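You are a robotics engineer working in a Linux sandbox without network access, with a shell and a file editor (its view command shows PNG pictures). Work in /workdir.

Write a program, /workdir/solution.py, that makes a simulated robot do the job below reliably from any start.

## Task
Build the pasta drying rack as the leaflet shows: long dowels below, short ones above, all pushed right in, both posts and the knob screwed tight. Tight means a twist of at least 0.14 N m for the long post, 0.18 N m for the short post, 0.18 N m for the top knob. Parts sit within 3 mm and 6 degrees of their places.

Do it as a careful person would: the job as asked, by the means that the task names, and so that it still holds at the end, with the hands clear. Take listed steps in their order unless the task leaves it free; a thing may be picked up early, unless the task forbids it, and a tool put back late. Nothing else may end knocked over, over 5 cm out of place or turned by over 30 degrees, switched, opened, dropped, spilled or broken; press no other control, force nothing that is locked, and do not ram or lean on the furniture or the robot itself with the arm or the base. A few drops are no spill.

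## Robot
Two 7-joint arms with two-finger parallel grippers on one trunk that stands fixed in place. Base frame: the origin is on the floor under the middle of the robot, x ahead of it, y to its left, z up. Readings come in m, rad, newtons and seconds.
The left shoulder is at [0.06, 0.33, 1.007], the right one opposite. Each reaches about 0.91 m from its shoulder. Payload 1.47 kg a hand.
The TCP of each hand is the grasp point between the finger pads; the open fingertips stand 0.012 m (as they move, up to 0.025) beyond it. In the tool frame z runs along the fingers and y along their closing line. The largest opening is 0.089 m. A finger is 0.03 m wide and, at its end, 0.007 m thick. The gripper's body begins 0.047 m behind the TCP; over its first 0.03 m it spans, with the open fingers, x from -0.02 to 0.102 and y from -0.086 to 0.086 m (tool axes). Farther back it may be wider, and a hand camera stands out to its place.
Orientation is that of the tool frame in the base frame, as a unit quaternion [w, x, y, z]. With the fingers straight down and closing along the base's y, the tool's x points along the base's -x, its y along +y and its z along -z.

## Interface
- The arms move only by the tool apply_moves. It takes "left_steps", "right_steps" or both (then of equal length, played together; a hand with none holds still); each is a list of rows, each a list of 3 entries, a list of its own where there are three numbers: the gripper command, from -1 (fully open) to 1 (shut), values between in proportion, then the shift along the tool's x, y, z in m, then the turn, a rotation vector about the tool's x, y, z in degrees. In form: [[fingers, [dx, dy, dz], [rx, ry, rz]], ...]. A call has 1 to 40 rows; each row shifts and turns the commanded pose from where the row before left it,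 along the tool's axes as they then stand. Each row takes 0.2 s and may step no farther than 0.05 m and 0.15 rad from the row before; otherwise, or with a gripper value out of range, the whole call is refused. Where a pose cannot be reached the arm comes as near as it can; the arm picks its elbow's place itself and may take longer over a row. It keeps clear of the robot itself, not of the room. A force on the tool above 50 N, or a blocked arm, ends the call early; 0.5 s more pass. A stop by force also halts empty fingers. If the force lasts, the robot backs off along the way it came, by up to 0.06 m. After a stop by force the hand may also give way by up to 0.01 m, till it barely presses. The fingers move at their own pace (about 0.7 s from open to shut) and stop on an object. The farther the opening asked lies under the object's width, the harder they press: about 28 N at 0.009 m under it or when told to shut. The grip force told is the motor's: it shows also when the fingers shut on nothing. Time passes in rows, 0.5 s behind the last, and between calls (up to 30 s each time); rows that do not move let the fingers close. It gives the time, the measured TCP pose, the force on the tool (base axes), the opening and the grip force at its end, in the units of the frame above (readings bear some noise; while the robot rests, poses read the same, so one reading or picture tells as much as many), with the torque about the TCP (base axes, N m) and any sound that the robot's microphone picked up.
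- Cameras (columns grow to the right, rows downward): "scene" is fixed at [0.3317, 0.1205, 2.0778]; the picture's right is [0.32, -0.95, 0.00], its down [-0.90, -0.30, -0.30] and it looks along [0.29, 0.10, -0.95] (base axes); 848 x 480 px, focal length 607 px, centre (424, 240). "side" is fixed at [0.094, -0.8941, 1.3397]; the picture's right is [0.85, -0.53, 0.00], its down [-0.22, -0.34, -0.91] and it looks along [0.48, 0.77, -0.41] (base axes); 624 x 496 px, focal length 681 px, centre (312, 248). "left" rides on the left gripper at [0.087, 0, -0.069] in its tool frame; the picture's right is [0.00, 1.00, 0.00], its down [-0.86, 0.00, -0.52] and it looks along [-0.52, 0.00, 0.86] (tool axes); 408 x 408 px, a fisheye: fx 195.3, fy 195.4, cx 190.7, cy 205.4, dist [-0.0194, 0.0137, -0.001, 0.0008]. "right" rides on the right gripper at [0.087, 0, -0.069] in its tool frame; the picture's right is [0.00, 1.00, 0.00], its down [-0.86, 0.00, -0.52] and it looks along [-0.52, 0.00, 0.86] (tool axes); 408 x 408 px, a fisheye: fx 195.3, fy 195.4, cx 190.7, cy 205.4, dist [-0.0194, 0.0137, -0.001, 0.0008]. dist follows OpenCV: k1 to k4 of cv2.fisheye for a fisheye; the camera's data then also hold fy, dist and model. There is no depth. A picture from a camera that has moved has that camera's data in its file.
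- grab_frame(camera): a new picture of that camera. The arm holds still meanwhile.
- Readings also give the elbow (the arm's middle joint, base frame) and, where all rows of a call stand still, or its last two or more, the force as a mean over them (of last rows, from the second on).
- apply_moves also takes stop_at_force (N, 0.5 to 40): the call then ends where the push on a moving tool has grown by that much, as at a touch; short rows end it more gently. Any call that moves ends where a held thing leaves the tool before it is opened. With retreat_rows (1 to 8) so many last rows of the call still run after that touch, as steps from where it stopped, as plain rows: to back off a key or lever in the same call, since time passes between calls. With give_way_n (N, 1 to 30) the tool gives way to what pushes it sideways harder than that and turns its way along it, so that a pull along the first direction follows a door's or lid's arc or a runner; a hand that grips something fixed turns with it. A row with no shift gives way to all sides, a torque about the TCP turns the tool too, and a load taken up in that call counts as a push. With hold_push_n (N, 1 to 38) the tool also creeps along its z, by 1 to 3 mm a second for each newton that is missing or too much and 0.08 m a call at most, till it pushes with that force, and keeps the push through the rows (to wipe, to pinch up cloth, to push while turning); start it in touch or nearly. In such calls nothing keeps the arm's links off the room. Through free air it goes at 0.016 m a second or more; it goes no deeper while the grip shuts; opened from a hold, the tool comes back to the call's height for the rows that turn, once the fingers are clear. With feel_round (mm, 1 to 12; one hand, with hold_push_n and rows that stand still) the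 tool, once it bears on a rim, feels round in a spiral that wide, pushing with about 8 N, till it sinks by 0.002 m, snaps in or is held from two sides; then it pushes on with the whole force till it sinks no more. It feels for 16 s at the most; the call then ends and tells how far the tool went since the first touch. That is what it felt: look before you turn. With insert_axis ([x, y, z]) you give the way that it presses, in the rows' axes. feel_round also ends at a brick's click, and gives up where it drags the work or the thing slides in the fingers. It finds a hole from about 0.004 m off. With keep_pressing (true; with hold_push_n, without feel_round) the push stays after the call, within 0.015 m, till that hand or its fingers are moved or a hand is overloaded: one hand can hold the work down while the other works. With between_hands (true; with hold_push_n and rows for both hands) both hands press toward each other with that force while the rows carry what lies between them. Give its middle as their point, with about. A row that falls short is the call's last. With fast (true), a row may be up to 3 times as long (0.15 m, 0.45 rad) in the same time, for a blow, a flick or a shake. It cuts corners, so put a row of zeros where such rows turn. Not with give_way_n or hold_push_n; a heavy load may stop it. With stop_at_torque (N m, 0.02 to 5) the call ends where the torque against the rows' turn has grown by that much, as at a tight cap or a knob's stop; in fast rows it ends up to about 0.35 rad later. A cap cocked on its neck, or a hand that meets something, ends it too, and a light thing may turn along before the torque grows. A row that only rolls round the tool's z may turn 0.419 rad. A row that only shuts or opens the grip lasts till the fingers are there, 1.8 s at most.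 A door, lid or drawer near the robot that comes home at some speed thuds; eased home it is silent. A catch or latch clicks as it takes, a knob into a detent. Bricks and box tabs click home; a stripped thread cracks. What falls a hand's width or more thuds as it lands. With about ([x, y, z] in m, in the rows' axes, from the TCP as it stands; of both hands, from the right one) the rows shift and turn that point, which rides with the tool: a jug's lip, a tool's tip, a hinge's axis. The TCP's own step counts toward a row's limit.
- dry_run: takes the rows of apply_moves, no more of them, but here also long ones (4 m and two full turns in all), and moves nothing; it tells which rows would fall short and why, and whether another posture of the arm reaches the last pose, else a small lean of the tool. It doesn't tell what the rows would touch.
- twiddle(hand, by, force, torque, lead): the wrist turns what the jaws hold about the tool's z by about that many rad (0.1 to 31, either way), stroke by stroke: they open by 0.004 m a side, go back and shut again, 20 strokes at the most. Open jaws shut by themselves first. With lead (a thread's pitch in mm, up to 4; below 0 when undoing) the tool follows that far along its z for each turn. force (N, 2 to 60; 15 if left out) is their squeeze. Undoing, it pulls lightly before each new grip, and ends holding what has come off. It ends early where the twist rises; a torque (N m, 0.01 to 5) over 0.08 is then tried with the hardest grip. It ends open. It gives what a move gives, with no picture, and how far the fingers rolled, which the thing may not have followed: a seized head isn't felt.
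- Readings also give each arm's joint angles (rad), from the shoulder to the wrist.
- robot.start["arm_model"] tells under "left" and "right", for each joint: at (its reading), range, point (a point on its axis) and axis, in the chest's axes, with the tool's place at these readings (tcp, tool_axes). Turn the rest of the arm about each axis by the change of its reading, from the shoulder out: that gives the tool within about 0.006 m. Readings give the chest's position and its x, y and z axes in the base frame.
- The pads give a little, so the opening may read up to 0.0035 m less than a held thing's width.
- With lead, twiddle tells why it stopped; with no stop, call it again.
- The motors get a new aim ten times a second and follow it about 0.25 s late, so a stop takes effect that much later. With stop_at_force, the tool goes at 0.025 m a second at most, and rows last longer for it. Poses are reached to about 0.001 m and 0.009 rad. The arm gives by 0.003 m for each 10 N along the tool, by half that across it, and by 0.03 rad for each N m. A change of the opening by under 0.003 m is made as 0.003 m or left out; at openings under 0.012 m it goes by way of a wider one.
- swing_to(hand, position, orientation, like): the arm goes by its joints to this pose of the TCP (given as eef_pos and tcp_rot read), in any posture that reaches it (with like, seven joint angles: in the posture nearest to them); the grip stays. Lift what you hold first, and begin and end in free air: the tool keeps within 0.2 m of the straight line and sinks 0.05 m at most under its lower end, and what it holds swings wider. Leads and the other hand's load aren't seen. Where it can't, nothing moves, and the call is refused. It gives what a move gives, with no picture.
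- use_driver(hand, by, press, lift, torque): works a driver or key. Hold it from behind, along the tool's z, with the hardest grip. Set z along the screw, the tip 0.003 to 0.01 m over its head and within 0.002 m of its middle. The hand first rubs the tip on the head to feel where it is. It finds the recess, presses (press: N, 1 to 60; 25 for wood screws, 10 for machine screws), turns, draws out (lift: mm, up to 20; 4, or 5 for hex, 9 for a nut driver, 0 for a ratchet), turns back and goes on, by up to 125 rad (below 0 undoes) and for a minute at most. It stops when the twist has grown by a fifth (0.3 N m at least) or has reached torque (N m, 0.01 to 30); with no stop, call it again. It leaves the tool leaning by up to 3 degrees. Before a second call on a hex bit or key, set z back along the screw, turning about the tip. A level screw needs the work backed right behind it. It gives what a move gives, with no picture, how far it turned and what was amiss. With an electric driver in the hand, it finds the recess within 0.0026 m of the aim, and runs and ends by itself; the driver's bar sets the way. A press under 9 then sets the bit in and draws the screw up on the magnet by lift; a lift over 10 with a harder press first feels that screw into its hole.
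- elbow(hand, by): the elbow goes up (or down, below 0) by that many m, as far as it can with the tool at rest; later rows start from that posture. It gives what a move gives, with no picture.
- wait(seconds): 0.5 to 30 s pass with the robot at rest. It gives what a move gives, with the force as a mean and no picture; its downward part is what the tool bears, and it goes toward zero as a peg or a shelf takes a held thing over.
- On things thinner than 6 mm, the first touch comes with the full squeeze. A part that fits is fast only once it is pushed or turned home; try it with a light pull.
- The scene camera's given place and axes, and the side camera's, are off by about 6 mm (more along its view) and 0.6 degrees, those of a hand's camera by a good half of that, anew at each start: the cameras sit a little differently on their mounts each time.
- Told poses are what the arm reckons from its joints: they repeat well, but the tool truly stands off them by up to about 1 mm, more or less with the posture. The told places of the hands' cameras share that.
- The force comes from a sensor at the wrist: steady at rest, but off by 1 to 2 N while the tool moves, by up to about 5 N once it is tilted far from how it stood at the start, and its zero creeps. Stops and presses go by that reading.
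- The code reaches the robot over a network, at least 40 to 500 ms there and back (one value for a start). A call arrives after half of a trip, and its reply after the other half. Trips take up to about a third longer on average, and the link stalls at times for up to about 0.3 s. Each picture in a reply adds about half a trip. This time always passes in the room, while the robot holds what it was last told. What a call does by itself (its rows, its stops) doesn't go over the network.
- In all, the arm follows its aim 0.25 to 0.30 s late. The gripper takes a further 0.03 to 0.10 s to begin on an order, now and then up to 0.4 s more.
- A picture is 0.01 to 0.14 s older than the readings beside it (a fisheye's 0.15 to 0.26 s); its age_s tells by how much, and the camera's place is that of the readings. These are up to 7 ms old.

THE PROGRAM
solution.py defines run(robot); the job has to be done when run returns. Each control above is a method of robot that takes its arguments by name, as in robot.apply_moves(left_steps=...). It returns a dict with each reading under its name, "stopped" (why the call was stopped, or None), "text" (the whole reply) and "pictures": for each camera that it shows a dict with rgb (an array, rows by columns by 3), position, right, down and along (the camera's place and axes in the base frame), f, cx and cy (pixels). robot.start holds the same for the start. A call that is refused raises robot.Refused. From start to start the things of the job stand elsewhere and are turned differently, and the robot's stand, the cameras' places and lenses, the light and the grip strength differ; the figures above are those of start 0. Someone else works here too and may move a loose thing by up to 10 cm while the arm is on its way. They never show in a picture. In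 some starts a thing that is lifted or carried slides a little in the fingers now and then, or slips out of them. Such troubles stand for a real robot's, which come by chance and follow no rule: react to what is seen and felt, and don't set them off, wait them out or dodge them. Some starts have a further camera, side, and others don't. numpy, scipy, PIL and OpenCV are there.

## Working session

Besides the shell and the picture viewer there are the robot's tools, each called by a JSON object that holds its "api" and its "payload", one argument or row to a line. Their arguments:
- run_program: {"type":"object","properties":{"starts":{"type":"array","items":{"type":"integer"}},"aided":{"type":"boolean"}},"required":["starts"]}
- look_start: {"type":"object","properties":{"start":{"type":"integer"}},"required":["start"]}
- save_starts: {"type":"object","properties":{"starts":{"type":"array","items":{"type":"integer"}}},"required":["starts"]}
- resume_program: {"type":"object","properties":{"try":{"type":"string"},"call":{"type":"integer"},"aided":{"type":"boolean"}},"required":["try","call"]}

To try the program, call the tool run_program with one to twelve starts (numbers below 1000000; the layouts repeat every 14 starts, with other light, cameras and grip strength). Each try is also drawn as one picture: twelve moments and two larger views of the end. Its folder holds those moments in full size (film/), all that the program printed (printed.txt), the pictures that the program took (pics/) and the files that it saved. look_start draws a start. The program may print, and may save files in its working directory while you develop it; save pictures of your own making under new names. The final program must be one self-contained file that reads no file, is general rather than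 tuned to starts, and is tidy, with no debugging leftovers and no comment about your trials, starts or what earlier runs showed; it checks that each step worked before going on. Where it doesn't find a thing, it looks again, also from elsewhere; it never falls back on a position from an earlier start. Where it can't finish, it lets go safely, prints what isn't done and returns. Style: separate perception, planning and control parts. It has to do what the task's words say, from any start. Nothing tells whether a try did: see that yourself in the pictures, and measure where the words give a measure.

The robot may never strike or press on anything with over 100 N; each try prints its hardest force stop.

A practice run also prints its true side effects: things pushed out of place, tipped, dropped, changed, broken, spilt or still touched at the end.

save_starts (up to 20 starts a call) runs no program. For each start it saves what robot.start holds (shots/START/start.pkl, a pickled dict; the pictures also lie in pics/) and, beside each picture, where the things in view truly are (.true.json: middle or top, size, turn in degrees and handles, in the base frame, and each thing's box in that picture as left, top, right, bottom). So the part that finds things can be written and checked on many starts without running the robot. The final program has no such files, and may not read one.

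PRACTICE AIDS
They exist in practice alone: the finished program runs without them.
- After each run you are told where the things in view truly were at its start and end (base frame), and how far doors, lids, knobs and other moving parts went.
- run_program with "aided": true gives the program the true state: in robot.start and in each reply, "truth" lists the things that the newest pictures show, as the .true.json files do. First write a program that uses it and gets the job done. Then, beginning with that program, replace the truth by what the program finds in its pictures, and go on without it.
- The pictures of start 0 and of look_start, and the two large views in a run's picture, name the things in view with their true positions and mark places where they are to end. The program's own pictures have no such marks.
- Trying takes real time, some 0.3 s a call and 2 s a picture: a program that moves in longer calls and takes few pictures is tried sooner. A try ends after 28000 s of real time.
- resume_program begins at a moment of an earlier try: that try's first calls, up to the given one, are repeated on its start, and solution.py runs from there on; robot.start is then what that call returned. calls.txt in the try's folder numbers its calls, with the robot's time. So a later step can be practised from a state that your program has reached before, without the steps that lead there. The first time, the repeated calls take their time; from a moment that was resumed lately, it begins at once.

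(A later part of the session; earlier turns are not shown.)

```bash
cd /workdir && ls dev/src && wc -l dev/src/* && cat dev/src/00_head* dev/src/10_parts*
```

```text
00_head.py
10_parts.py
20_percep.py
30_plan.py
40_control.py
50_job.py
    64 dev/src/00_head.py
   224 dev/src/10_parts.py
   572 dev/src/20_percep.py
   205 dev/src/30_plan.py
   257 dev/src/40_control.py
   731 dev/src/50_job.py
  2053 total
"""Builds the pasta drying rack.

The foot is drawn within reach of both arms. Each tier is then a post screwed onto the stack, a hub slid onto
the post and four dowels pushed into the hub while the other hand holds it. The knob closes the stack.
"""
import copy
from functools import partial
from itertools import product

import cv2
import numpy as np
from scipy.linalg import block_diag
from scipy.spatial import cKDTree
from scipy.spatial.transform import Rotation

UP = np.array([0.0, 0.0, 1.0])


class Trouble(Exception):
    """A step did not work."""


def unit(vectors):
    return vectors / (np.linalg.norm(vectors, axis=-1, keepdims=True) + 1e-12)


def turn(axis, degrees):
    return Rotation.from_euler(axis, degrees, degrees=True).as_matrix()


def rotation_vector(matrix):
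    return Rotation.from_matrix(matrix).as_rotvec()


def rotation_matrix(vector):
    return cv2.Rodrigues(np.asarray(vector, float))[0]


def bearing(degrees):
    """The level unit vector that points at this angle from the base's x axis."""
    return np.array([np.cos(np.radians(degrees)), np.sin(np.radians(degrees)), 0.0])


def angle_of(vector):
    return float(np.degrees(np.arctan2(vector[1], vector[0])))


def wrap(degrees, period=360.0):
    return (degrees + period / 2) % period - period / 2


def at_height(point, z):
    return np.array([point[0], point[1], z])


def grid(x, y, z):
    return np.stack(np.meshgrid(x, y, z), -1).reshape(-1, 3)


def swung(pose, centre, rotation):
    """A pose, turned about a point."""
    return centre + rotation @ (pose[0] - centre), rotation @ pose[1]


# ---------------------------------------------------------------- the parts (m)

class Kind:
    """A turned part. Its profile lists (height, radius) round the convex piece by which it is seen."""

    def __init__(self, name, wood, profile, top, grip, opening,
                 stub=None, shaded=-1.0, in_tray=0.005, rests=0.0, turns=0, torque=0.0):
        self.name, self.wood = name, wood
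        self.profile = np.array(profile, float)
        self.radius = self.profile[:, 1].max()
        self.length = np.ptp(self.profile[:, 0])
        self.middle = (self.profile[0, 0] + self.profile[-1, 0]) / 2
        self.lies = self.profile[0, 0] < 0
        self.top = top              # its far end, with tenon and stud, from its origin
        self.grip = grip            # where the pads take it, from its origin
        self.opening = opening      # of the fingers that go round it
        self.stub = stub            # the middle of its tenon or neck, if its two ends differ
        self.shaded = shaded        # below this height its outline is lost in its own shadow
        self.in_tray = in_tray      # its origin over the table, as it is laid out
        self.rests = rests          # how far it stands over its seat before it is screwed down
        self.turns = turns          # how many turns that takes
        self.torque = torque        # the twist that makes it tight (N m)


def rod(low, high, radius, bevel):
    return [(low, 0), (low, radius - bevel), (low + bevel, radius),
            (high - bevel, radius), (high, radius - bevel), (high, 0)]


FOOT = Kind('foot', 'dark', [(0, 0), (0, 0.081), (0.004, 0.0852), (0.0113, 0.0852), (0.013, 0.083), (0.022, 0.025),
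                             (0.022, 0)], top=0.034, grip=0.028, opening=0.025, shaded=0.01, in_tray=0.0)
HUB = Kind('hub', 'dark', rod(0, 0.026, 0.029, 0.002), top=0.026, grip=0.013, opening=0.072)
LONG_POST = Kind('long post', 'light', rod(0, 0.105, 0.014, 0.0003), top=0.143, grip=0.0735, opening=0.06,
                 stub=0.118, rests=0.004, turns=3, torque=0.14)
SHORT_POST = Kind('short post', 'light', rod(0, 0.062, 0.014, 0.0003), top=0.1, grip=0.035, opening=0.06,
                  stub=0.075, rests=0.004, turns=3, torque=0.18)
KNOB = Kind('top knob', 'light', [(0.016, 0), (0.016, 0.014), (0.019, 0.0167), (0.0305, 0.0167), (0.034, 0.012),
                                  (0.036, 0.004), (0.036, 0)], top=0.036, grip=0.024, opening=0.06,
            stub=0.005, shaded=0.02, rests=0.007, turns=6, torque=0.18)
LONG_DOWEL = Kind('long dowel', 'light', rod(-0.0775, 0.0775, 0.005, 0.001), top=0.0775, grip=0.0, opening=0.028,
                  in_tray=0.021)
SHORT_DOWEL = Kind('short dowel', 'light', rod(-0.0575, 0.0575, 0.005, 0.001), top=0.0575, grip=0.0, opening=0.028,
                   in_tray=0.021)
KIT = {FOOT: 1, HUB: 2, LONG_POST: 1, SHORT_POST: 1, KNOB: 1, LONG_DOWEL: 4, SHORT_DOWEL: 4}

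TABLE_GUESS = 0.74      # the hand cameras measure the true height
TOUCH_HEIGHT = 0.0502   # of the TCP over the table, when the pitched fingers touch the foot beside its stud
HOLE_RADIUS = 0.0053
HOLE_DEPTH = 0.0185
FIT_LENGTH = 0.012      # the inner stretch of a hole, in which a dowel sits tight
STAGGER = 45.0          # degrees between the dowels of the two tiers
KNOB_DRAG = 4.5         # degrees by which the knob takes the hub along as it gets tight

PAD = np.array([-0.006, 0.0, 0.0145])           # the middle of the shut pads, in the tool frame
PALM = np.array([-0.004, 0.0, -0.047])          # where the end of a dowel that lies along the fingers meets the body


def gripper_boxes(opening):
    """The gripper as boxes in the tool frame, each given by a grid of points: the body, then the fingers."""
    half = opening / 2
    boxes = [((-0.04, 0.034), (-0.055, 0.055), (-0.13, -0.05))]
    for side in (-1, 1):
        boxes += [((-0.015, 0.015), (side * half, side * (half + 0.009)), (-0.02, 0.026 - 1.6 * opening ** 2)),
                  ((-0.017, 0.017), (side * (half + 0.004), side * (half + 0.022)), (-0.047, -0.004)),
                  ((-0.017, 0.017), (side * (half + 0.004), side * (half + 0.045)), (-0.06, -0.03))]
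    return [grid(*(np.linspace(*span, 4) for span in box)) for box in boxes]


class Thing:
    """A part at a place, with the direction of its axis."""

    def __init__(self, kind, place, axis=UP):
        self.kind, self.place, self.axis = kind, np.array(place, float), np.array(axis, float)
        self.support = 0.0      # the share of its outline that the last pictures bore out

    def copy(self):
        return Thing(self.kind, self.place, self.axis)

    def toward(self, direction):
        """The same thing, end for end if its axis points against a direction."""
        axis = self.axis if self.axis @ direction >= 0 else -self.axis
        return Thing(self.kind, self.centre - axis * self.kind.middle, axis)

    def into(self, place, axes):
        """The same thing, given in the frame of a pose."""
        return Thing(self.kind, (self.place - place) @ axes, self.axis @ axes)

    def out_of(self, place, axes):
        return Thing(self.kind, place + axes @ self.place, axes @ self.axis)

    @property
    def centre(self):
        return self.place + self.axis * self.kind.middle

    @property
    def lying(self):
        return abs(self.axis[2]) < 0.7

    @property
    def top(self):
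        return self.centre[2] + self.kind.radius if self.lying else self.place[2] + self.kind.top

    def distance(self, points):
        """How far points lie outside the cylinder that holds the whole part; below zero inside it."""
        offset = points - self.place
        along = offset @ self.axis
        beside = np.linalg.norm(offset - along[..., None] * self.axis, axis=-1) - self.kind.radius
        beyond = np.maximum(along - self.kind.top, min(self.kind.profile[0, 0], 0) - along)
        return np.hypot(np.maximum(beyond, 0), np.maximum(beside, 0)) + np.minimum(np.maximum(beyond, beside), 0)

    def outline(self, eye, spacing=0.005):
        """Points on the silhouette as seen from the eye, and the outward directions across it."""
        heights, radii = self.kind.profile.T
        rise, spread = np.diff(heights), np.diff(radii)
        length = np.hypot(rise, spread)
        face_up, face_out = -spread / length, rise / length
        height = (eye - self.place) @ self.axis
        toward = eye - self.place - height * self.axis + 1e-6
        distance = np.linalg.norm(toward)
        toward /= distance
        aside = np.cross(self.axis, toward)

        count = int(np.clip(2 * np.pi * self.kind.radius / spacing * 2, 16, 64))
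        round_ = (np.arange(count) + 0.5) * 2 * np.pi / count
        facing = (face_up * (height - heights[:-1]) - face_out * radii[:-1])[:, None] \
            + (face_out * distance)[:, None] * np.cos(round_) > 0
        face, step = np.nonzero(facing[:-1] != facing[1:])
        h, r, angle = heights[face + 1], radii[face + 1], round_[step]
        up, out = face_up[face] + face_up[face + 1], face_out[face] + face_out[face + 1]
        on_ring = np.ones(len(h), bool)
        for i in np.nonzero((rise > 0.01) & (np.abs(spread) < 1e-6) & (radii[:-1] < distance))[0]:
            along = np.linspace(heights[i], heights[i + 1], int(rise[i] / spacing / 1.5) + 3)[1:-1]
            for side in (-1, 1):
                ones = np.ones(len(along))
                h, r = np.r_[h, along], np.r_[r, ones * radii[i]]
                angle = np.r_[angle, ones * side * np.arccos(radii[i] / distance)]
                up, out, on_ring = np.r_[up, 0 * ones], np.r_[out, ones], np.r_[on_ring, ones < 0]

        radial = np.outer(np.cos(angle), toward) + np.outer(np.sin(angle), aside)
        points = self.place + np.outer(h, self.axis) + r[:, None] * radial
        tangents = np.where(on_ring[:, None], np.cross(self.axis, radial), self.axis)
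        across = unit(np.cross(tangents, points - eye))
        outward = np.outer(up, self.axis) + out[:, None] * radial
        return points, across * np.sign(np.sum(across * outward, axis=1))[:, None]


class Clutter:
    """Points at which something is in the way that is none of the known things."""

    def __init__(self, points, known):
        self.tree = cKDTree(points[np.all([thing.distance(points) > 0.008 for thing in known], axis=0)])

    def distance(self, points):
        return self.tree.query(points, distance_upper_bound=0.04)[0] - 0.0045


class Tier:
    """A hub on the rack, the directions of its dowels, and the side (1 is left) from which they go in."""

    def __init__(self, dowel, side, height):
        self.dowel, self.side, self.height = dowel, side, height
        self.spokes = []
        self.home = HUB.radius - HOLE_DEPTH + dowel.length / 2    # from the axis to the middle of a dowel

    def turn(self, degrees):
        self.spokes = [angle + degrees for angle in self.spokes]

    def handiest(self, side):
        """The direction of the dowel that the hand of a side reaches best."""
        return min(self.spokes, key=lambda angle: abs(wrap(angle - 128 * side)))


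class Rack:
    """What has been built so far. It stands loose, so its place is measured anew at every step."""

    def __init__(self, foot):
        self.place = foot.place.copy()
        self.stack = [(FOOT, 0.0)]      # each part's kind, and the height of its origin over the table
        self.tiers = []
        self.drawn = False      # whether it has been brought to the spot where it is built

    def at(self, z):
        return at_height(self.place, z)

    @property
    def parts(self):
        return [Thing(kind, self.place + UP * height) for kind, height in self.stack]

    @property
    def things(self):
        return self.parts + [self.spoke(tier, angle) for tier in self.tiers for angle in tier.spokes]

    @property
    def top(self):
        return max(part.top for part in self.parts)

    @property
    def handle(self):
        """The uppermost part by which the rack can be held."""
        return [part for part in self.parts if part.kind is not KNOB][-1]

    def rest_for(self, kind):
        """The height at which a new part comes to rest, before it is screwed down."""
        last = self.parts[-1]
        return last.place[2] + last.kind.length + kind.rests

    def add(self, kind):
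        self.stack.append((kind, self.rest_for(kind) - self.place[2]))

    def screwed_down(self):
        kind, height = self.stack.pop()
        self.stack.append((kind, height - kind.rests))

    def hub(self, tier):
        return Thing(HUB, self.at(tier.height - HUB.middle))

    def sticks_out(self, dowel):
        """How far a dowel of the uppermost tier is from home."""
        return np.linalg.norm((dowel.place - self.place)[:2]) - self.tiers[-1].home

    def spoke(self, tier, angle):
        return Thing(tier.dowel, self.at(tier.height) + bearing(angle) * tier.home, bearing(angle))
```

```bash
cd /workdir && cat dev/src/50_job* | head -420
```

```text
# ---------------------------------------------------------------- the job

class Job:
    """The steps of the leaflet. Each raises Trouble if it does not work, and may then be tried again."""

    def __init__(self, robot):
        self.body = Body(robot)
        self.eyes = Eyes(self.body)
        self.hands = {hand.sign: hand for hand in self.body.hands.values()}
        self.loose = []
        self.rack = None
        self.spot = None
        self.scene = None
        self.clutter = np.zeros((0, 3))     # what was seen to lie round a stray part
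        self.failed = []                    # the poses in which a part could not be taken
        self.tries = 0

    def steps(self):
        steps = [('find the parts', self.take_stock), ('draw the foot near', self.draw_foot)]
        for post, dowel in ((LONG_POST, LONG_DOWEL), (SHORT_POST, SHORT_DOWEL)):
            steps += [(f'set the {post.name} on', partial(self.mount, post)),
                      (f'screw the {post.name} tight', self.tighten),
                      (f'slide a hub onto the {post.name}', partial(self.mount, HUB, dowel)),
                      ('turn a hole of that hub to the side', self.aim_hub)]
            for number in range(1, 5):
                steps += [(f'push {dowel.name} {number} in', partial(self.fit_dowel, number)),
                          ('turn the hub on', self.turn_on)]
        return steps + [('stagger the tiers', partial(self.stagger, 1, KNOB_DRAG)),
                        ('set the top knob on', partial(self.mount, KNOB)),
                        ('screw the top knob tight', self.tighten),
                        ('even out the stagger', partial(self.stagger, 0))]

    def attempt(self, name, *actions):
        """Tries a step several times. Tells whether it has worked."""
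        for self.tries in range(6):
            try:
                for action in actions:
                    action()
                return True
            except (Trouble, ValueError, cv2.error, self.body.robot.Refused) as trouble:
                print(f'Could not {name}: {trouble}.')
        return False

    # -- getting about

    @property
    def cruise(self):
        """A height for the TCP at which the fingers pass over the loose parts and the rack."""
        return max(self.eyes.table + 0.2, self.rack.top + 0.04 if self.rack else 0.0)

    def rise(self, hand, z=0.0):
        z = max(z, self.cruise)
        if hand.aim[0][2] < z - 0.005:
            hand.move(at_height(hand.aim[0], z))

    def park(self, hand):
        """An empty hand waits beside the robot, a loaded one over its tray."""
        if hand.held is None:
            place, axes = np.array([0.36, hand.sign * 0.48, self.eyes.table + 0.34]), tool_axes(0, 20)
        else:
            place, axes = at_height(self.spot + [0.08, hand.sign * 0.28, 0], self.cruise + 0.03), tool_axes(0)
        if np.linalg.norm(hand.place - place) > 0.01:
            hand.travel(place, axes)

    def withdraw(self, hand):
        """Lets go of what is fixed and gets out of the way. A loose part is kept."""
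        hand.move(*hand.pose)
        if not hand.loaded:
            hand.held = None
            if hand.fingers > 0.99:
                hand.let_go()
        self.rise(hand, self.cruise + (max(hand.place[2] - hand.load.place[2], 0) if hand.held else 0.0))
        self.park(hand)

    def stand_back(self):
        for hand in self.hands.values():
            self.withdraw(hand)

    def set_down(self):
        """Takes the hands away, and puts what they still hold on the table."""
        self.stand_back()
        for hand in self.hands.values():
            if hand.held is not None:
                self.lay_down(hand, hand.sign)
                self.park(hand)

    def get_ready(self):
        """Before a step is tried again, the hands get clear. Before any step, the rack has to be at its spot."""
        if self.tries:
            self.stand_back()
        if self.rack and self.rack.drawn and np.linalg.norm((self.rack.place - self.spot)[:2]) > 0.022:
            self.set_down()
            self.draw_rack()

    def side_of(self, part):
        return 1 if part.place[1] > self.spot[1] else -1

    # -- finding

    def lookouts(self):
        """Views of the table: by the scene camera first, then by the hands' cameras from several places."""
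        self.stand_back()
        self.scene = self.eyes.look('scene')
        if self.rack is None:
            self.eyes.find_table(self.scene)
        yield self.scene
        for side, (x, y, heading) in product(self.hands, ((0.52, 0.45, 0), (0.72, 0.25, -15), (0.52, 0.12, -25))):
            hand = self.hands[side]
            self.park(self.hands[-side])
            hand.travel(*pose_at(np.array([x, y * side, self.cruise + 0.03]), heading * side), opening=0.004)
            yield self.eyes.look(hand.side)

    def take_stock(self):
        """Finds the foot and the hubs; each hand's camera then looks at the tray round one hub from many sides."""
        eyes, feet, hubs = self.eyes, [], []
        for view in self.lookouts():
            feet = feet or eyes.as_laid_out(view, FOOT)
            hubs += eyes.as_laid_out(view.without(hubs), HUB)
            if feet and len(hubs) >= 2:
                break
        else:
            raise Trouble('the foot and the hubs are not to be seen')
        foot, heights, shifts, seen = feet[0], [], [], []
        for side, hub in zip((-1, 1), sorted(hubs[:2], key=lambda each: each.place[1])):
            hand, views = self.hands[side], []
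            self.park(self.hands[-side])
            for pose in survey_poses(hub, side):
                hand.travel(*pose, opening=0.004)
                views.append(eyes.look(hand.side))
            parts, table = eyes.calibrate(hand.side, views, foot, hub)
            heights.append(table)
            shifts += [part.place - guess.place for part in parts for guess in (foot, hub) if guess.kind is part.kind]
            seen += parts
        eyes.table = np.mean(heights)
        shift = at_height(np.median(shifts, axis=0) if shifts else 0 * UP, 0)
        self.loose = [part for part in seen if part.kind is not FOOT]
        eyes.match_scene(self.scene, self.loose, shift)
        self.rack = Rack(Thing(FOOT, at_height(foot.place + shift, eyes.table)))
        self.spot = eyes.work_spot(self.scene, self.rack.parts[0])
        for kind in (LONG_DOWEL, SHORT_DOWEL):
            self.loose += eyes.as_laid_out(self.scene, kind)[:KIT[kind]]

    def missing(self, kind):
        known = self.rack.things + self.loose + [hand.held for hand in self.hands.values() if hand.held]
        return sum(thing.kind is kind for thing in known) < KIT[kind]

    def alike(self, kind):
        """The known things that could be taken for a part of a kind."""
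        return [thing for thing in self.rack.things + self.loose if thing.kind.wood == kind.wood]

    def find_again(self, kind):
        """Looks all over the table for a part that has fallen or has been moved."""
        wrong = []
        for view in self.lookouts():
            for guess in self.eyes.strays(view.without(self.alike(kind)), kind, self.eyes.within_reach)[:3]:
                if all(separation(guess, other) > 0.03 for other in wrong):
                    part = self.inspect(guess)
                    if part is not None:
                        self.loose.append(part)
                        return
                    wrong.append(guess)

    def inspect(self, guess):
        """Looks from three sides at what seems to be a stray part, and at what lies round it. Gives it, or None."""
        eyes, hand = self.eyes, self.hands[self.side_of(guess)]
        heading, views = angle_of(guess.place - hand.chain.shoulder), []
        self.park(self.hands[-hand.sign])
        for offset in ((-0.13, 0, 0), (-0.04, 0.08, 0), (-0.04, -0.08, 0)):
            place, axes = pose_at(at_height(guess.centre, eyes.table + 0.18) + turn('z', heading) @ offset, heading)
            if hand.chain.gets_down_to(place, axes):
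                hand.travel(at_height(place, self.cruise), axes, opening=0.004)
                if clearance(place, axes, 0.004, self.rack.things + self.loose) > 0.02:
                    hand.move(place)
                views.append(eyes.look(hand.side).without(self.rack.things[1:]))
                self.rise(hand)
        if len(views) < 2:
            return None
        self.clutter = eyes.clutter(views, guess.centre)
        return eyes.pin_down(views, guess, self.alike(guess.kind))

    def way_to_take(self, part, side):
        """The best grasp for a loose part, or None. A dowel has to get into the hand of the given side.
        After a grasp has failed, the like of it is shunned, and so is whatever was seen round the part."""
        first = side if part.kind.lies else self.side_of(part)
        ways = [*grasps(self.hands[first], part), *grasps(self.hands[-first], part, RELAY if part.kind.lies else 0.05)]
        near = [other for other in self.loose if other is not part and separation(other, part) < 0.2]
        for grasp, pose in product(ways, self.failed):
            grasp.flaw += 0.25 * grasp.likeness(part, pose)
        if self.failed:
            near.append(Clutter(self.clutter, near + [part]))
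        return best_grasp(ways, part, near, self.rack)

    def choose(self, kind, side):
        """A loose part of a kind and the way to take it: the nearest to the rack on a side that is easy to take."""
        if self.missing(kind):
            self.find_again(kind)
        parts, options = [part for part in self.loose if part.kind is kind], []
        for part in sorted(parts, key=lambda each: np.linalg.norm(each.place - self.spot - [0, 0.1 * side, 0])):
            grasp = self.way_to_take(part, side)
            if grasp is not None:
                options.append((part, grasp))
                if grasp.flaw < 0.04:
                    break
        if not options:
            raise Trouble(f'the {kind.name} is out of reach' if parts else f'no {kind.name} is to be seen')
        return min(options, key=lambda option: option[1].flaw)

    def watch_rack(self, hand, by_stud=False):
        view = self.eyes.look(hand.side)
        self.rack.place = self.eyes.rack_place(view, self.rack, by_stud)
        return view

    # -- the foot

    def draw_foot(self):
        """Takes the foot by its stud and slides it over the table to the work spot."""
        rack, hand = self.rack, self.hands[1 if self.spot[1] > 0 else -1]
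        heading, stud = -15 * hand.sign, rack.place[2] + FOOT.grip
        self.park(self.hands[-hand.sign])
        for over in (0.17, 0.04):
            for _ in range(3):
                before = rack.at(stud + over)
                if over > 0.1:
                    hand.travel(*pose_at(before - 0.03 * bearing(heading), heading), opening=FOOT.opening)
                else:
                    hand.move(*pose_at(before, heading))
                self.watch_rack(hand)
                if np.linalg.norm(rack.at(before[2]) - before) < 0.015:
                    break
        place, axes = pose_at(rack.at(stud), heading)
        hand.settle(place + UP * 0.016, axes)
        if hand.move(place - UP * 0.004, step=0.003, stop_at_force=3) is None:
            raise Trouble('the fingers do not touch the foot')
        rise = hand.place[2] - TOUCH_HEIGHT - self.eyes.table
        hand.settle(at_height(place, hand.place[2] + 0.002), axes)
        hand.close()
        if not hand.grips(0.008):
            raise Trouble('the fingers have missed the stud')
        if abs(rise) < 0.005:
            self.eyes.set_table(self.eyes.table + rise - np.clip(rise / 2, -0.001, 0.001))
            rack.place[2] = self.eyes.table
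            for part in self.loose:
                part.place[2] = self.eyes.table + part.kind.in_tray
        drag = at_height(self.spot - rack.place, 0)
        place = hand.place + drag
        hand.move(place, step=0.015)
        hand.move(*hand.corrected(place, axes))
        hand.move(*hand.pose)
        rack.place += drag
        hand.open(FOOT.opening)
        self.rise(hand)
        self.watch_rack(hand)
        if np.linalg.norm((rack.place - self.spot)[:2]) > 0.015:
            raise Trouble('the foot has not come along')
        rack.drawn = True

    def draw_rack(self):
        """Slides the rack back to its spot. It leans a little before it slides, so the hand goes too far and back."""
        rack, hand = self.rack, self.hands[1 if self.rack.place[1] > 0 else -1]
        if rack.handle.kind is FOOT:
            return self.draw_foot()
        tier, heading = rack.tiers[-1] if rack.handle.kind is HUB else None, -30 * hand.sign
        if tier and tier.spokes:
            heading += wrap(tier.spokes[0] + 45 - heading, 90)
        self.grip_rack(hand, heading)
        drag = at_height(self.spot - rack.place, 0)
        if not hand.follow(hand.line_to(hand.aim[0] + drag + 0.01 * unit(drag), hand.aim[1], step=0.01)):
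            hand.shift(-0.008 * unit(drag))
        rack.place += at_height(hand.place - hand.anchor[0], 0)
        hand.let_go()
        self.rise(hand)
        hand.open(0.08)
        self.watch_rack(hand)
        self.park(hand)
        if tier and tier.spokes:
            before = tier.spokes[-1]
            self.find_spoke(self.hands[tier.side])
            self.crank(before)
        elif tier:
            self.aim_hub()

    # -- picking up

    def fetch(self, kind, side):
        """Gives a hand that holds a part so that it can be fitted; for a dowel, the hand of the given side.
        A part that has failed to go on several times is laid down and taken anew."""
        for picked in range(4):
            for hand in self.hands.values():
                if hand.held is not None:
                    hand.check_grip()
                    useful = handy(hand.held) and hand.grips(2 * kind.radius) and (hand.sign == side or not kind.lies)
                    if useful and (picked or self.tries != 3):
                        return hand
                    self.lay_down(hand, side or hand.sign)
            self.pick_up(kind, side)
        raise Trouble(f'the {kind.name} cannot be taken in a useful way')

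    def pick_up(self, kind, side):
        """Looks at the part twice on the way down, as it may be moved meanwhile."""
        for _ in range(4):
            part, grasp = self.choose(kind, side)
            hand = grasp.hand
            self.park(self.hands[-hand.sign])
            self.rise(hand)
            place, axes = grasp.pose(part)
            hover = max(self.cruise, part.top + 0.09)
            hand.travel(at_height(place, hover), axes, grasp.opening)
            if self.spy(hand, part) < 0.04:
                place, axes = grasp.pose(part)
                hand.move(at_height(place, part.top + 0.055), axes)
                if self.spy(hand, part) < 0.01:
                    break
                self.rise(hand)
        else:
            raise Trouble(f'the {kind.name} does not stay in one place')
        self.loose = [other for other in self.loose if other.kind is not kind or separation(other, part) > 0.008]
        self.failed.append(grasp.pose(part))
        place, axes = grasp.pose(part)
        hand.settle(at_height(place, part.top + 0.045), axes)
        if hand.move(place, step=0.005, stop_at_force=8) or hand.force[2] > 2.5:
            if hand.place[2] - place[2] > 0.011:
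                raise Trouble(f'the fingers have met something beside the {kind.name}')
            place[2] = hand.place[2] + 0.0015
        hand.settle(place, axes)
        if part.lying and not kind.stub:
            part = part.toward(axes[:, 0] * (1 if kind.lies else -1))
        held = part.into(*hand.pose)
        hand.close()
        if not hand.grips(2 * kind.radius, 0.008):
            raise Trouble(f'the fingers have missed the {kind.name}')
        self.failed, self.clutter = [], self.clutter[:0]
        axis = unit(held.axis * [1, 0, 1])
        hand.held = Thing(kind, (held.place + held.axis * grasp.along) * [1, 0, 1] - axis * grasp.along, axis)
        hand.shift(UP * 0.03, step=0.015)
        self.rise(hand, hover)
        hand.check_grip()

    def lay_down(self, hand, side):
        """Puts what a hand holds on a bare patch to one side of the rack, where it can be taken in a useful way."""
        held, rack = hand.held, self.rack
        for patch, heading in self.eyes.bare_patches(self.scene, self.spot + [0.05, 0.2 * side, 0]):
            place, axes = resting_pose(held, patch, heading)
            if (rack.parts[0].distance(patch) > 0.09 and hand.chain.gets_down_to(place, axes)
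                    and clearance(place, axes, 0.06, rack.things + self.loose) > 0.01):
                grasp = self.way_to_take(held.out_of(place, axes), side)
                if grasp is not None and grasp.flaw < RELAY:
                    break
        else:
            raise Trouble(f'there is no room to put the {held.kind.name} down')
        self.park(self.hands[-hand.sign])
        self.rise(hand)
        hand.travel(at_height(place, self.cruise), axes)
        hand.settle(place + UP * 0.05, axes)
        hand.move(place - UP * 0.015, step=0.005, stop_at_force=4)
        hand.move(*hand.pose)
        hand.open(2 * held.kind.radius + 0.02)
        hand.held = None
        self.rise(hand)

    def spy(self, hand, part):
        """Looks at a loose part and notes where it is. Tells how far that is from where it was."""
        view = self.eyes.look(hand.side).without(self.rack.things[part.kind.wood == 'light':])
        found = self.eyes.track(view, part)
        if found is None:
            self.loose.remove(part)
            raise Trouble(f'the {part.kind.name} is not where it was')
        moved = np.linalg.norm(found.centre - part.centre)
        part.place, part.axis = found.place, found.axis
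        return moved

    def check_load(self, hand):
        """Looks at the held part and the rack: from above, and from the side with the other hand's camera.
        The second view is moved so that it shows the rack in the same place. Gives the first view."""
        rack, other = self.rack, self.hands[-hand.sign]
        hand.check_grip()
        by_stud = not hand.held.kind.lies
        middle, aside = (hand.load.centre + rack.at(rack.top)) / 2, hand.pose[1][:, 1]
        self.rise(other)
        other.travel(at_height(middle, hand.place[2] + 0.01) - 0.15 * aside * np.sign(aside[0]),
                     tool_axes(40 * hand.sign, 40))
        views = [self.watch_rack(hand, by_stud), self.eyes.look(other.side)]
        views[1].told_place += rack.place - self.eyes.rack_place(views[1], rack, by_stud)
        hand.check_grip()
        alike = [thing for thing in rack.things if thing.kind.lies and hand.held.kind.wood == 'light']
        hand.held = self.eyes.measure_load([view.without(alike) for view in views], hand).into(*hand.pose)
        if not handy(hand.held):
            raise Trouble(f'the {hand.held.kind.name} has slid too far in the fingers')
        return views[0]

    # -- posts, hubs and the knob

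    def mount(self, kind, dowel=None):
        """Sets a part onto the top of the stack. A hub is for the given kind of dowels."""
        rack = self.rack
        side = 1 if sum(self.side_of(part) for part in self.loose if part.kind is dowel) > 0 else -1
        if not (self.missing(kind) and self.is_on_top(kind)):
            hand = self.fetch(kind, side if dowel else 0)
            self.set_on(hand)
            if not self.eyes.on_top(self.eyes.look(self.hands[-hand.sign].side), rack, kind):
                raise Trouble(f'the {kind.name} has not stayed on the rack')
        rack.add(kind)
        if dowel:
            rack.tiers.append(Tier(dowel, side, rack.handle.centre[2]))

    def is_on_top(self, kind):
        """Whether a part that is missing has landed in its place."""
        hand, middle = self.hands[1], self.rack.at(self.rack.rest_for(kind) + kind.middle)
        self.park(self.hands[-1])
        hand.travel(*pose_at(at_height(middle, self.cruise) - 0.17 * bearing(-50), -50), opening=0.08)
        return self.eyes.on_top(self.watch_rack(hand), self.rack, kind)

    def set_on(self, hand):
        """Lowers the held part onto the stud, feeling for it round about if need be, and lets go."""
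        rack, kind = self.rack, hand.held.kind
        inverted, rest = pitch_for(hand.held) < 0, rack.rest_for(kind)
        heading = (-60 if inverted else -40) * hand.sign

        def holding_at(z, offset=0.0):
```

```bash
cd /workdir && cat dev/src/50_job* | tail -n +420
```

```text
        def holding_at(z, offset=0.0):
            axes = tool_axes(heading + 180 * inverted, pitch_for(hand.held))
            return rack.at(z) + offset - axes @ hand.held.place, axes

        place, axes = holding_at(rack.top + 0.04, -(0.05 + kind.radius) * bearing(heading))
        self.rise(hand, place[2] - 0.04)
        hand.travel(place, axes)
        self.check_load(hand)
        if hand.move(*holding_at(rack.top + 0.025), stop_at_force=6):
            raise Trouble(f'the {kind.name} has touched the rack')
        for offset in [0.0] + [0.0025 * bearing(heading + angle) for angle in (0, 180, 60, 240, 120, 300)]:
            hand.settle(*holding_at(rack.top + 0.005, offset), hand.held.place)
            hand.check_grip()
            touched = hand.shift(UP * (rest - rack.top - 0.015), step=0.004, stop_at_force=9) or hand.force[2] > 3
            if hand.load.place[2] < (rack.top + rest) / 2:
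                break
            hand.move(hand.place + UP * 0.005)
        else:
            raise Trouble(f'the {kind.name} does not go on')
        if not touched:
            raise Trouble(f'the {kind.name} finds nothing to rest on')
        hand.move(*hand.pose)
        hand.open(kind.opening + 0.003)
        hand.held = None
        hand.shift(0.03 * UP - 0.05 * bearing(heading))
        self.rise(hand, rest + kind.top + 0.05)

    def tighten(self):
        """Screws the uppermost part down, pressing on it so that the loose foot does not turn along."""
        rack, hand = self.rack, self.hands[1 if self.spot[1] > 0 else -1]
        part = rack.parts[-1]
        kind, z = part.kind, part.place[2] + min(part.kind.profile[-1, 0], part.kind.top - 0.002)
        self.park(self.hands[-hand.sign])
        over = rack.top + 0.032
        hand.travel(rack.at(over), tool_axes(0, 0), kind.opening - 0.008)
        self.watch_rack(hand)
        hand.move(rack.at(over))
        press = -0.01 * UP - 0.003 * bearing(angle_of(rack.place - hand.chain.shoulder))
        turned = 0.0
        for _ in range(kind.turns + 5):
            hand.roll(-WRIST_RANGE - hand.wrist)
            hand.settle(rack.at(z - kind.rests * min(turned / 360 / kind.turns, 1)), hand.aim[1])
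            free = hand.torque[2]
            hand.close()
            if not hand.grips(2 * kind.radius):
                raise Trouble(f'the {kind.name} is not between the fingers')
            hand.shift(press)
            press += 0.0004 * (hand.force - 16 * UP)
            wound = hand.wrist
            stopped = hand.roll(WRIST_RANGE - wound, sink=0.001, stop_at_torque=0.12)
            turned += hand.wrist - wound
            if stopped and self.twist_home(hand, press, free) > kind.torque + 0.06:
                break
            hand.move(*hand.pose)
            hand.open(2 * kind.radius + 0.016)
        else:
            raise Trouble(f'the {kind.name} does not get tight')
        rack.screwed_down()
        hand.move(*hand.pose)
        hand.open(kind.opening - 0.008)
        hand.move(at_height(hand.aim[0], over))
        self.rise(hand)

    @staticmethod
    def twist_home(hand, press, free):
        """Turns on in small steps till the twist is well above what counts as tight. Gives the highest twist."""
        twist = 0.0
        for _ in range(14):
            if twist > 0.35 or hand.wrist > WRIST_RANGE + 8:
                break
            if hand.force[2] < 12:
                hand.shift(press * (1 - hand.force[2] / 16))
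            hand.roll(5)
            twist = max(twist, hand.torque[2] - free)
        return twist

    # -- dowels

    def hole_near(self, hand, view, direction):
        angle = view.hole(self.rack.hub(self.rack.tiers[-1]))
        if angle is None:
            raise Trouble(f'the {hand.side} camera sees no hole in the hub')
        return direction + wrap(angle - direction, 90)

    def swing_round(self, hand, degrees):
        """Carries what the hand grips round the rack's axis. Tells how far it has turned."""
        pose = hand.pose
        hand.follow([swung(pose, self.rack.place, turn('z', angle))
                     for angle in np.linspace(0, degrees, int(abs(degrees) / 5) + 2)[1:]])
        return wrap(angle_of(hand.pose[1][:, 1]) - angle_of(pose[1][:, 1]))

    def grip_rack(self, hand, heading):
        """Takes the rack by its uppermost hub or post."""
        rack, part = self.rack, self.rack.handle
        height = part.place[2] + part.kind.grip
        hand.travel(*holding_pose(rack.at(rack.top + 0.045), heading), opening=0.08)
        self.watch_rack(hand)
        hand.move(*holding_pose(rack.at(rack.top + 0.045), heading))
        hand.settle(*holding_pose(rack.at(height), heading))
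        hand.close()
        if not hand.grips(2 * part.kind.radius):
            raise Trouble(f'the fingers have missed the {part.kind.name}')

    def aim_hub(self):
        """Turns the bare hub till a hole faces the hand that brings the dowels, and levels that hand's camera on it."""
        rack, tier = self.rack, self.rack.tiers[-1]
        hand, direction = self.hands[tier.side], FACING * tier.side
        for allowed in (7, 9, 12):
            hand.travel(*pose_at(rack.at(tier.height + 0.03) + 0.13 * bearing(direction), direction + 180))
            view = self.watch_rack(hand)
            error = self.hole_near(hand, view, direction) - direction
            self.rise(hand, tier.height + 0.09)
            if abs(error) < allowed:
                hand.travel(*pose_at(rack.at(rack.top + 0.045), direction + 180), opening=0.08)
                self.watch_rack(hand, by_stud=True)
                return self.eyes.level(hand.side, view, rack)
            self.grip_rack(hand, -40 * tier.side + error / 2)
            self.swing_round(hand, -error)
            hand.open(0.08)
            hand.shift(UP * 0.075)
        raise Trouble('the hub does not turn')

    def fit_dowel(self, number):
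        """Pushes a dowel in with the grip and, where that slips first, with the palm on its far end.
        How far it sticks out shows only roughly while the other hand is on the hub."""
        tier = self.rack.tiers[-1]
        hand, holder = self.hands[tier.side], self.hands[-tier.side]
        allowed = 0.0014 + 0.0003 * self.tries
        if len(tier.spokes) < number:
            pushes_beyond = () if self.insert_dowel() else (0.003, 0.003)
        elif self.find_spoke(hand)[1] < allowed:
            return
        else:
            self.grip_rack(holder, tier.spokes[-1] - HOLDER_ANGLE * tier.side)
            tier.turn(self.swing_round(holder, wrap(FACING * tier.side - tier.spokes[-1])))
            holder.anchor = holder.pose
            pushes_beyond = (-np.inf, 0.004)
        hole = tier.spokes[-1]
        for limit in pushes_beyond:
            view, short = self.find_spoke(hand)
            if short < limit or not self.push_end(hand, holder, hole, view):
                break
        self.withdraw(holder)
        if self.find_spoke(hand)[1] > allowed:
            raise Trouble('the dowel does not go home')

    def insert_dowel(self):
        """One hand holds the hub; the other pushes a dowel into the free hole. Tells if it has felt the bottom."""
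        rack, tier = self.rack, self.rack.tiers[-1]
        hand, holder = self.fetch(tier.dowel, tier.side), self.hands[-tier.side]
        direction = FACING * tier.side

        def holding_at(gap, across=0.0, up=0.0):
            """The pose that has the dowel in line with the hole, and a gap between its tip and the hub."""
            axes = tool_axes(direction + 180, pitch_for(hand.held))
            middle = rack.at(tier.height + up) + turn('z', direction) @ [tier.home + HOLE_DEPTH + gap, across, 0]
            return middle - axes @ hand.held.place, axes

        hand.travel(*holding_at(0.04, up=0.04))
        view = self.check_load(hand)
        direction = self.hole_near(hand, view, direction)
        hand.move(*holding_at(0.025))
        direction = self.hole_near(hand, self.watch_rack(hand), direction)
        self.grip_rack(holder, direction - HOLDER_ANGLE * tier.side)
        self.watch_rack(hand)
        out, tip = bearing(direction), hand.held.place + hand.held.axis * tier.dowel.top
        for across, up in 0.0025 * np.array([(0, 0), (0, 1), (0, -1), (1, 0), (-1, 0), (0, 2), (0, -2)]):
            mouth, axes = holding_at(0.0, across, up)
            hand.settle(mouth + 0.005 * out, axes, tip)
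            hand.check_grip()
            hand.shift(-0.018 * out, step=0.003, stop_at_force=7)
            if (mouth - hand.place + holder.place - holder.anchor[0]) @ out > 0.0033:
                break
            hand.move(mouth + 0.005 * out)
        else:
            hand.move(mouth + 0.025 * out)
            raise Trouble('the dowel does not find the hole')
        tier.spokes = [direction + 90 * tier.side * behind for behind in range(len(tier.spokes), -1, -1)]
        hand.held = None
        squeeze = Squeeze(hand, holder, mouth, axes, out)
        way, force = squeeze.way, squeeze.force
        while squeeze.step(30) and force[-1] < 26.5 and way[-1] < HOLE_DEPTH and not went_home(way, force):
            pass
        squeeze.ease_off()
        hand.open(tier.dowel.opening)
        hand.shift(UP * 0.05)
        return went_home(way, force)

    def push_end(self, hand, holder, direction, from_above):
        """Takes the dowel lengthwise between the fingers and pushes on its end with the palm. A dowel that sits loose
        hangs askew and would jam, so it is first lifted in line with the hole; a second view tells how it hangs.
        Tells whether the hub has stayed in the holder's grip."""
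        rack, tier = self.rack, self.rack.tiers[-1]
        out, axes = bearing(direction), tool_axes(direction + 180, PALM_PITCH)
        hand.shift(0.13 * bearing(direction + 90 * tier.side))
        dowel = self.eyes.newest_dowel([from_above, self.eyes.look(hand.side)], rack)
        hole, short = rack.at(tier.height) + out * (HUB.radius - 0.005), rack.sticks_out(dowel)
        in_line = rack.at(tier.height) + out * (tier.home + tier.dowel.top + short) - axes @ PALM
        sag = rotation_matrix(np.arcsin(dowel.axis[2]) * bearing(direction - 90))
        hanging = swung((in_line + 0.012 * out, axes), hole, sag)
        hand.travel(hanging[0] + UP * 0.06, hanging[1], opening=tier.dowel.opening + 0.012)
        hand.settle(*hanging)
        if not hand.shift(-0.027 * out, step=0.004, stop_at_force=5) and hand.force @ out < 3:
            raise Trouble('the palm has missed the end of the dowel')
        hand.close()
        if not hand.grips(2 * tier.dowel.radius):
            raise Trouble('the fingers have missed the dowel')
        squeeze = Squeeze(hand, holder, in_line, axes, out)
        for size, lean in sways(direction):
            left = short + 0.0025 - squeeze.way[-1]
            if left > 0 and size < 2 + 800 * left and not squeeze.till_stalled(35 + self.tries, lean, short + 0.005):
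                break
        squeeze.ease_off()
        hand.open(tier.dowel.opening)
        hand.shift(0.012 * out)
        hand.shift(UP * 0.055)
        return not squeeze.stopped

    def find_spoke(self, hand):
        """Looks down on the newest dowel and notes its direction. Gives the view, and how far the dowel sticks out."""
        rack, tier = self.rack, self.rack.tiers[-1]
        for _ in range(2):
            angle = tier.spokes[-1]
            over_end = rack.at(tier.height + 0.055) + (tier.home + tier.dowel.top) * bearing(angle)
            hand.travel(*pose_at(over_end, angle + 180), opening=0.08)
            view = self.watch_rack(hand)
            turned = view.spokes(rack.at(tier.height), tier.dowel.length, [angle])
            if turned is None:
                hole = view.hole(rack.hub(tier))
                if hole is not None and abs(wrap(hole - angle)) < 30:
                    tier.spokes.pop()
                    raise Trouble('the dowel has left its hole')
                turned = view.spokes(rack.at(tier.height), tier.dowel.length, tier.spokes, widest=85)
            if turned is None:
                raise Trouble('the dowel does not show in the hub')
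            tier.turn(turned)
            if abs(turned) < 6:
                break
        return view, rack.sticks_out(self.eyes.newest_dowel([view], rack))

    def crank(self, target):
        """Turns the uppermost hub by its newest dowel, till that points in a direction."""
        rack, tier = self.rack, self.rack.tiers[-1]
        hand, angle = self.hands[tier.side], tier.spokes[-1]
        if abs(wrap(target - angle)) < 4:
            return
        point = rack.spoke(tier, angle).place
        hand.travel(*pose_at(point + UP * 0.045, angle + 180), opening=tier.dowel.opening)
        hand.settle(*pose_at(point, angle + 180))
        hand.close()
        if not hand.grips(2 * tier.dowel.radius):
            raise Trouble('the fingers have missed the dowel')
        tier.turn(self.swing_round(hand, wrap(target - angle)))
        if abs(wrap(target - tier.spokes[-1])) > 6 or not hand.grips(2 * tier.dowel.radius):
            raise Trouble('the hub has not turned all the way')
        hand.open(tier.dowel.opening)
        self.rise(hand, tier.height + 0.07)

    def turn_on(self):
        """Turns the next hole to the hand that brings the dowels, or a full tier into its stagger."""
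        tier = self.rack.tiers[-1]
        if self.tries:
            self.find_spoke(self.hands[tier.side])
        self.crank(tier.side * (FACING + 90 if len(tier.spokes) < 4 else 90 + STAGGER * (len(self.rack.tiers) == 1)))

    def stagger_error(self, hand):
        """Looks down on both tiers. Tells by how many degrees the upper dowels are off the middle between the lower."""
        rack, (lower, upper) = self.rack, self.rack.tiers
        angle = upper.handiest(hand.sign)
        hand.travel(*pose_at(rack.at(upper.height + 0.06) + 0.12 * bearing(angle), angle + 180), upper.dowel.opening)
        view = self.watch_rack(hand)
        for tier in (upper, lower):
            turned = view.spokes(rack.at(tier.height), tier.dowel.length, tier.spokes, widest=47)
            if turned is None:
                raise Trouble(f'the {tier.dowel.name}s do not show')
            tier.turn(turned)
            view = view.without(rack.spoke(tier, each) for each in tier.spokes)
        return wrap(upper.spokes[0] - lower.spokes[0] - STAGGER, 90)

    def stagger(self, level, lead=0.0):
        """Nudges the lower tier (level 0) or the upper one round with open fingers, till the upper one leads
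        the right stagger by so many degrees. The tight knob holds the upper tier, but the lower one stays free."""
        tier, upper = self.rack.tiers[level], self.rack.tiers[1]
        hand, radius = self.hands[upper.side], tier.home + tier.dowel.top - 0.015
        play = np.degrees((tier.dowel.opening / 2 - tier.dowel.radius) / (radius - 0.012))

        def astride(angle, z=tier.height):
            return pose_at(self.rack.at(z) + radius * bearing(angle), angle + 180)

        self.park(self.hands[-hand.sign])
        for nudges in range(4):
            by = (lead - self.stagger_error(hand)) * (1 if tier is upper else -1)
            if abs(by) < 1.5 + 0.5 * nudges:
                return
            angle = tier.handiest(hand.sign)
            hand.travel(*astride(angle, upper.height + 0.06))
            hand.settle(*astride(angle))
            sweep = by + play * np.sign(by)
            hand.follow([astride(angle + sweep * share) for share in np.linspace(0, 1, int(abs(sweep)) + 8)])
            hand.move(*astride(angle + by))
            tier.turn(by)
            self.rise(hand)
        raise Trouble('the tier does not turn')


def run(robot):
    job = Job(robot)
    steps = job.steps()
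    while steps and job.attempt(steps[0][0], job.get_ready, steps[0][1]):
        steps.pop(0)
    job.attempt('take the hands away', job.set_down)
    print('Not done: ' + '; '.join(name for name, _ in steps) if steps else 'The rack is built.')
```

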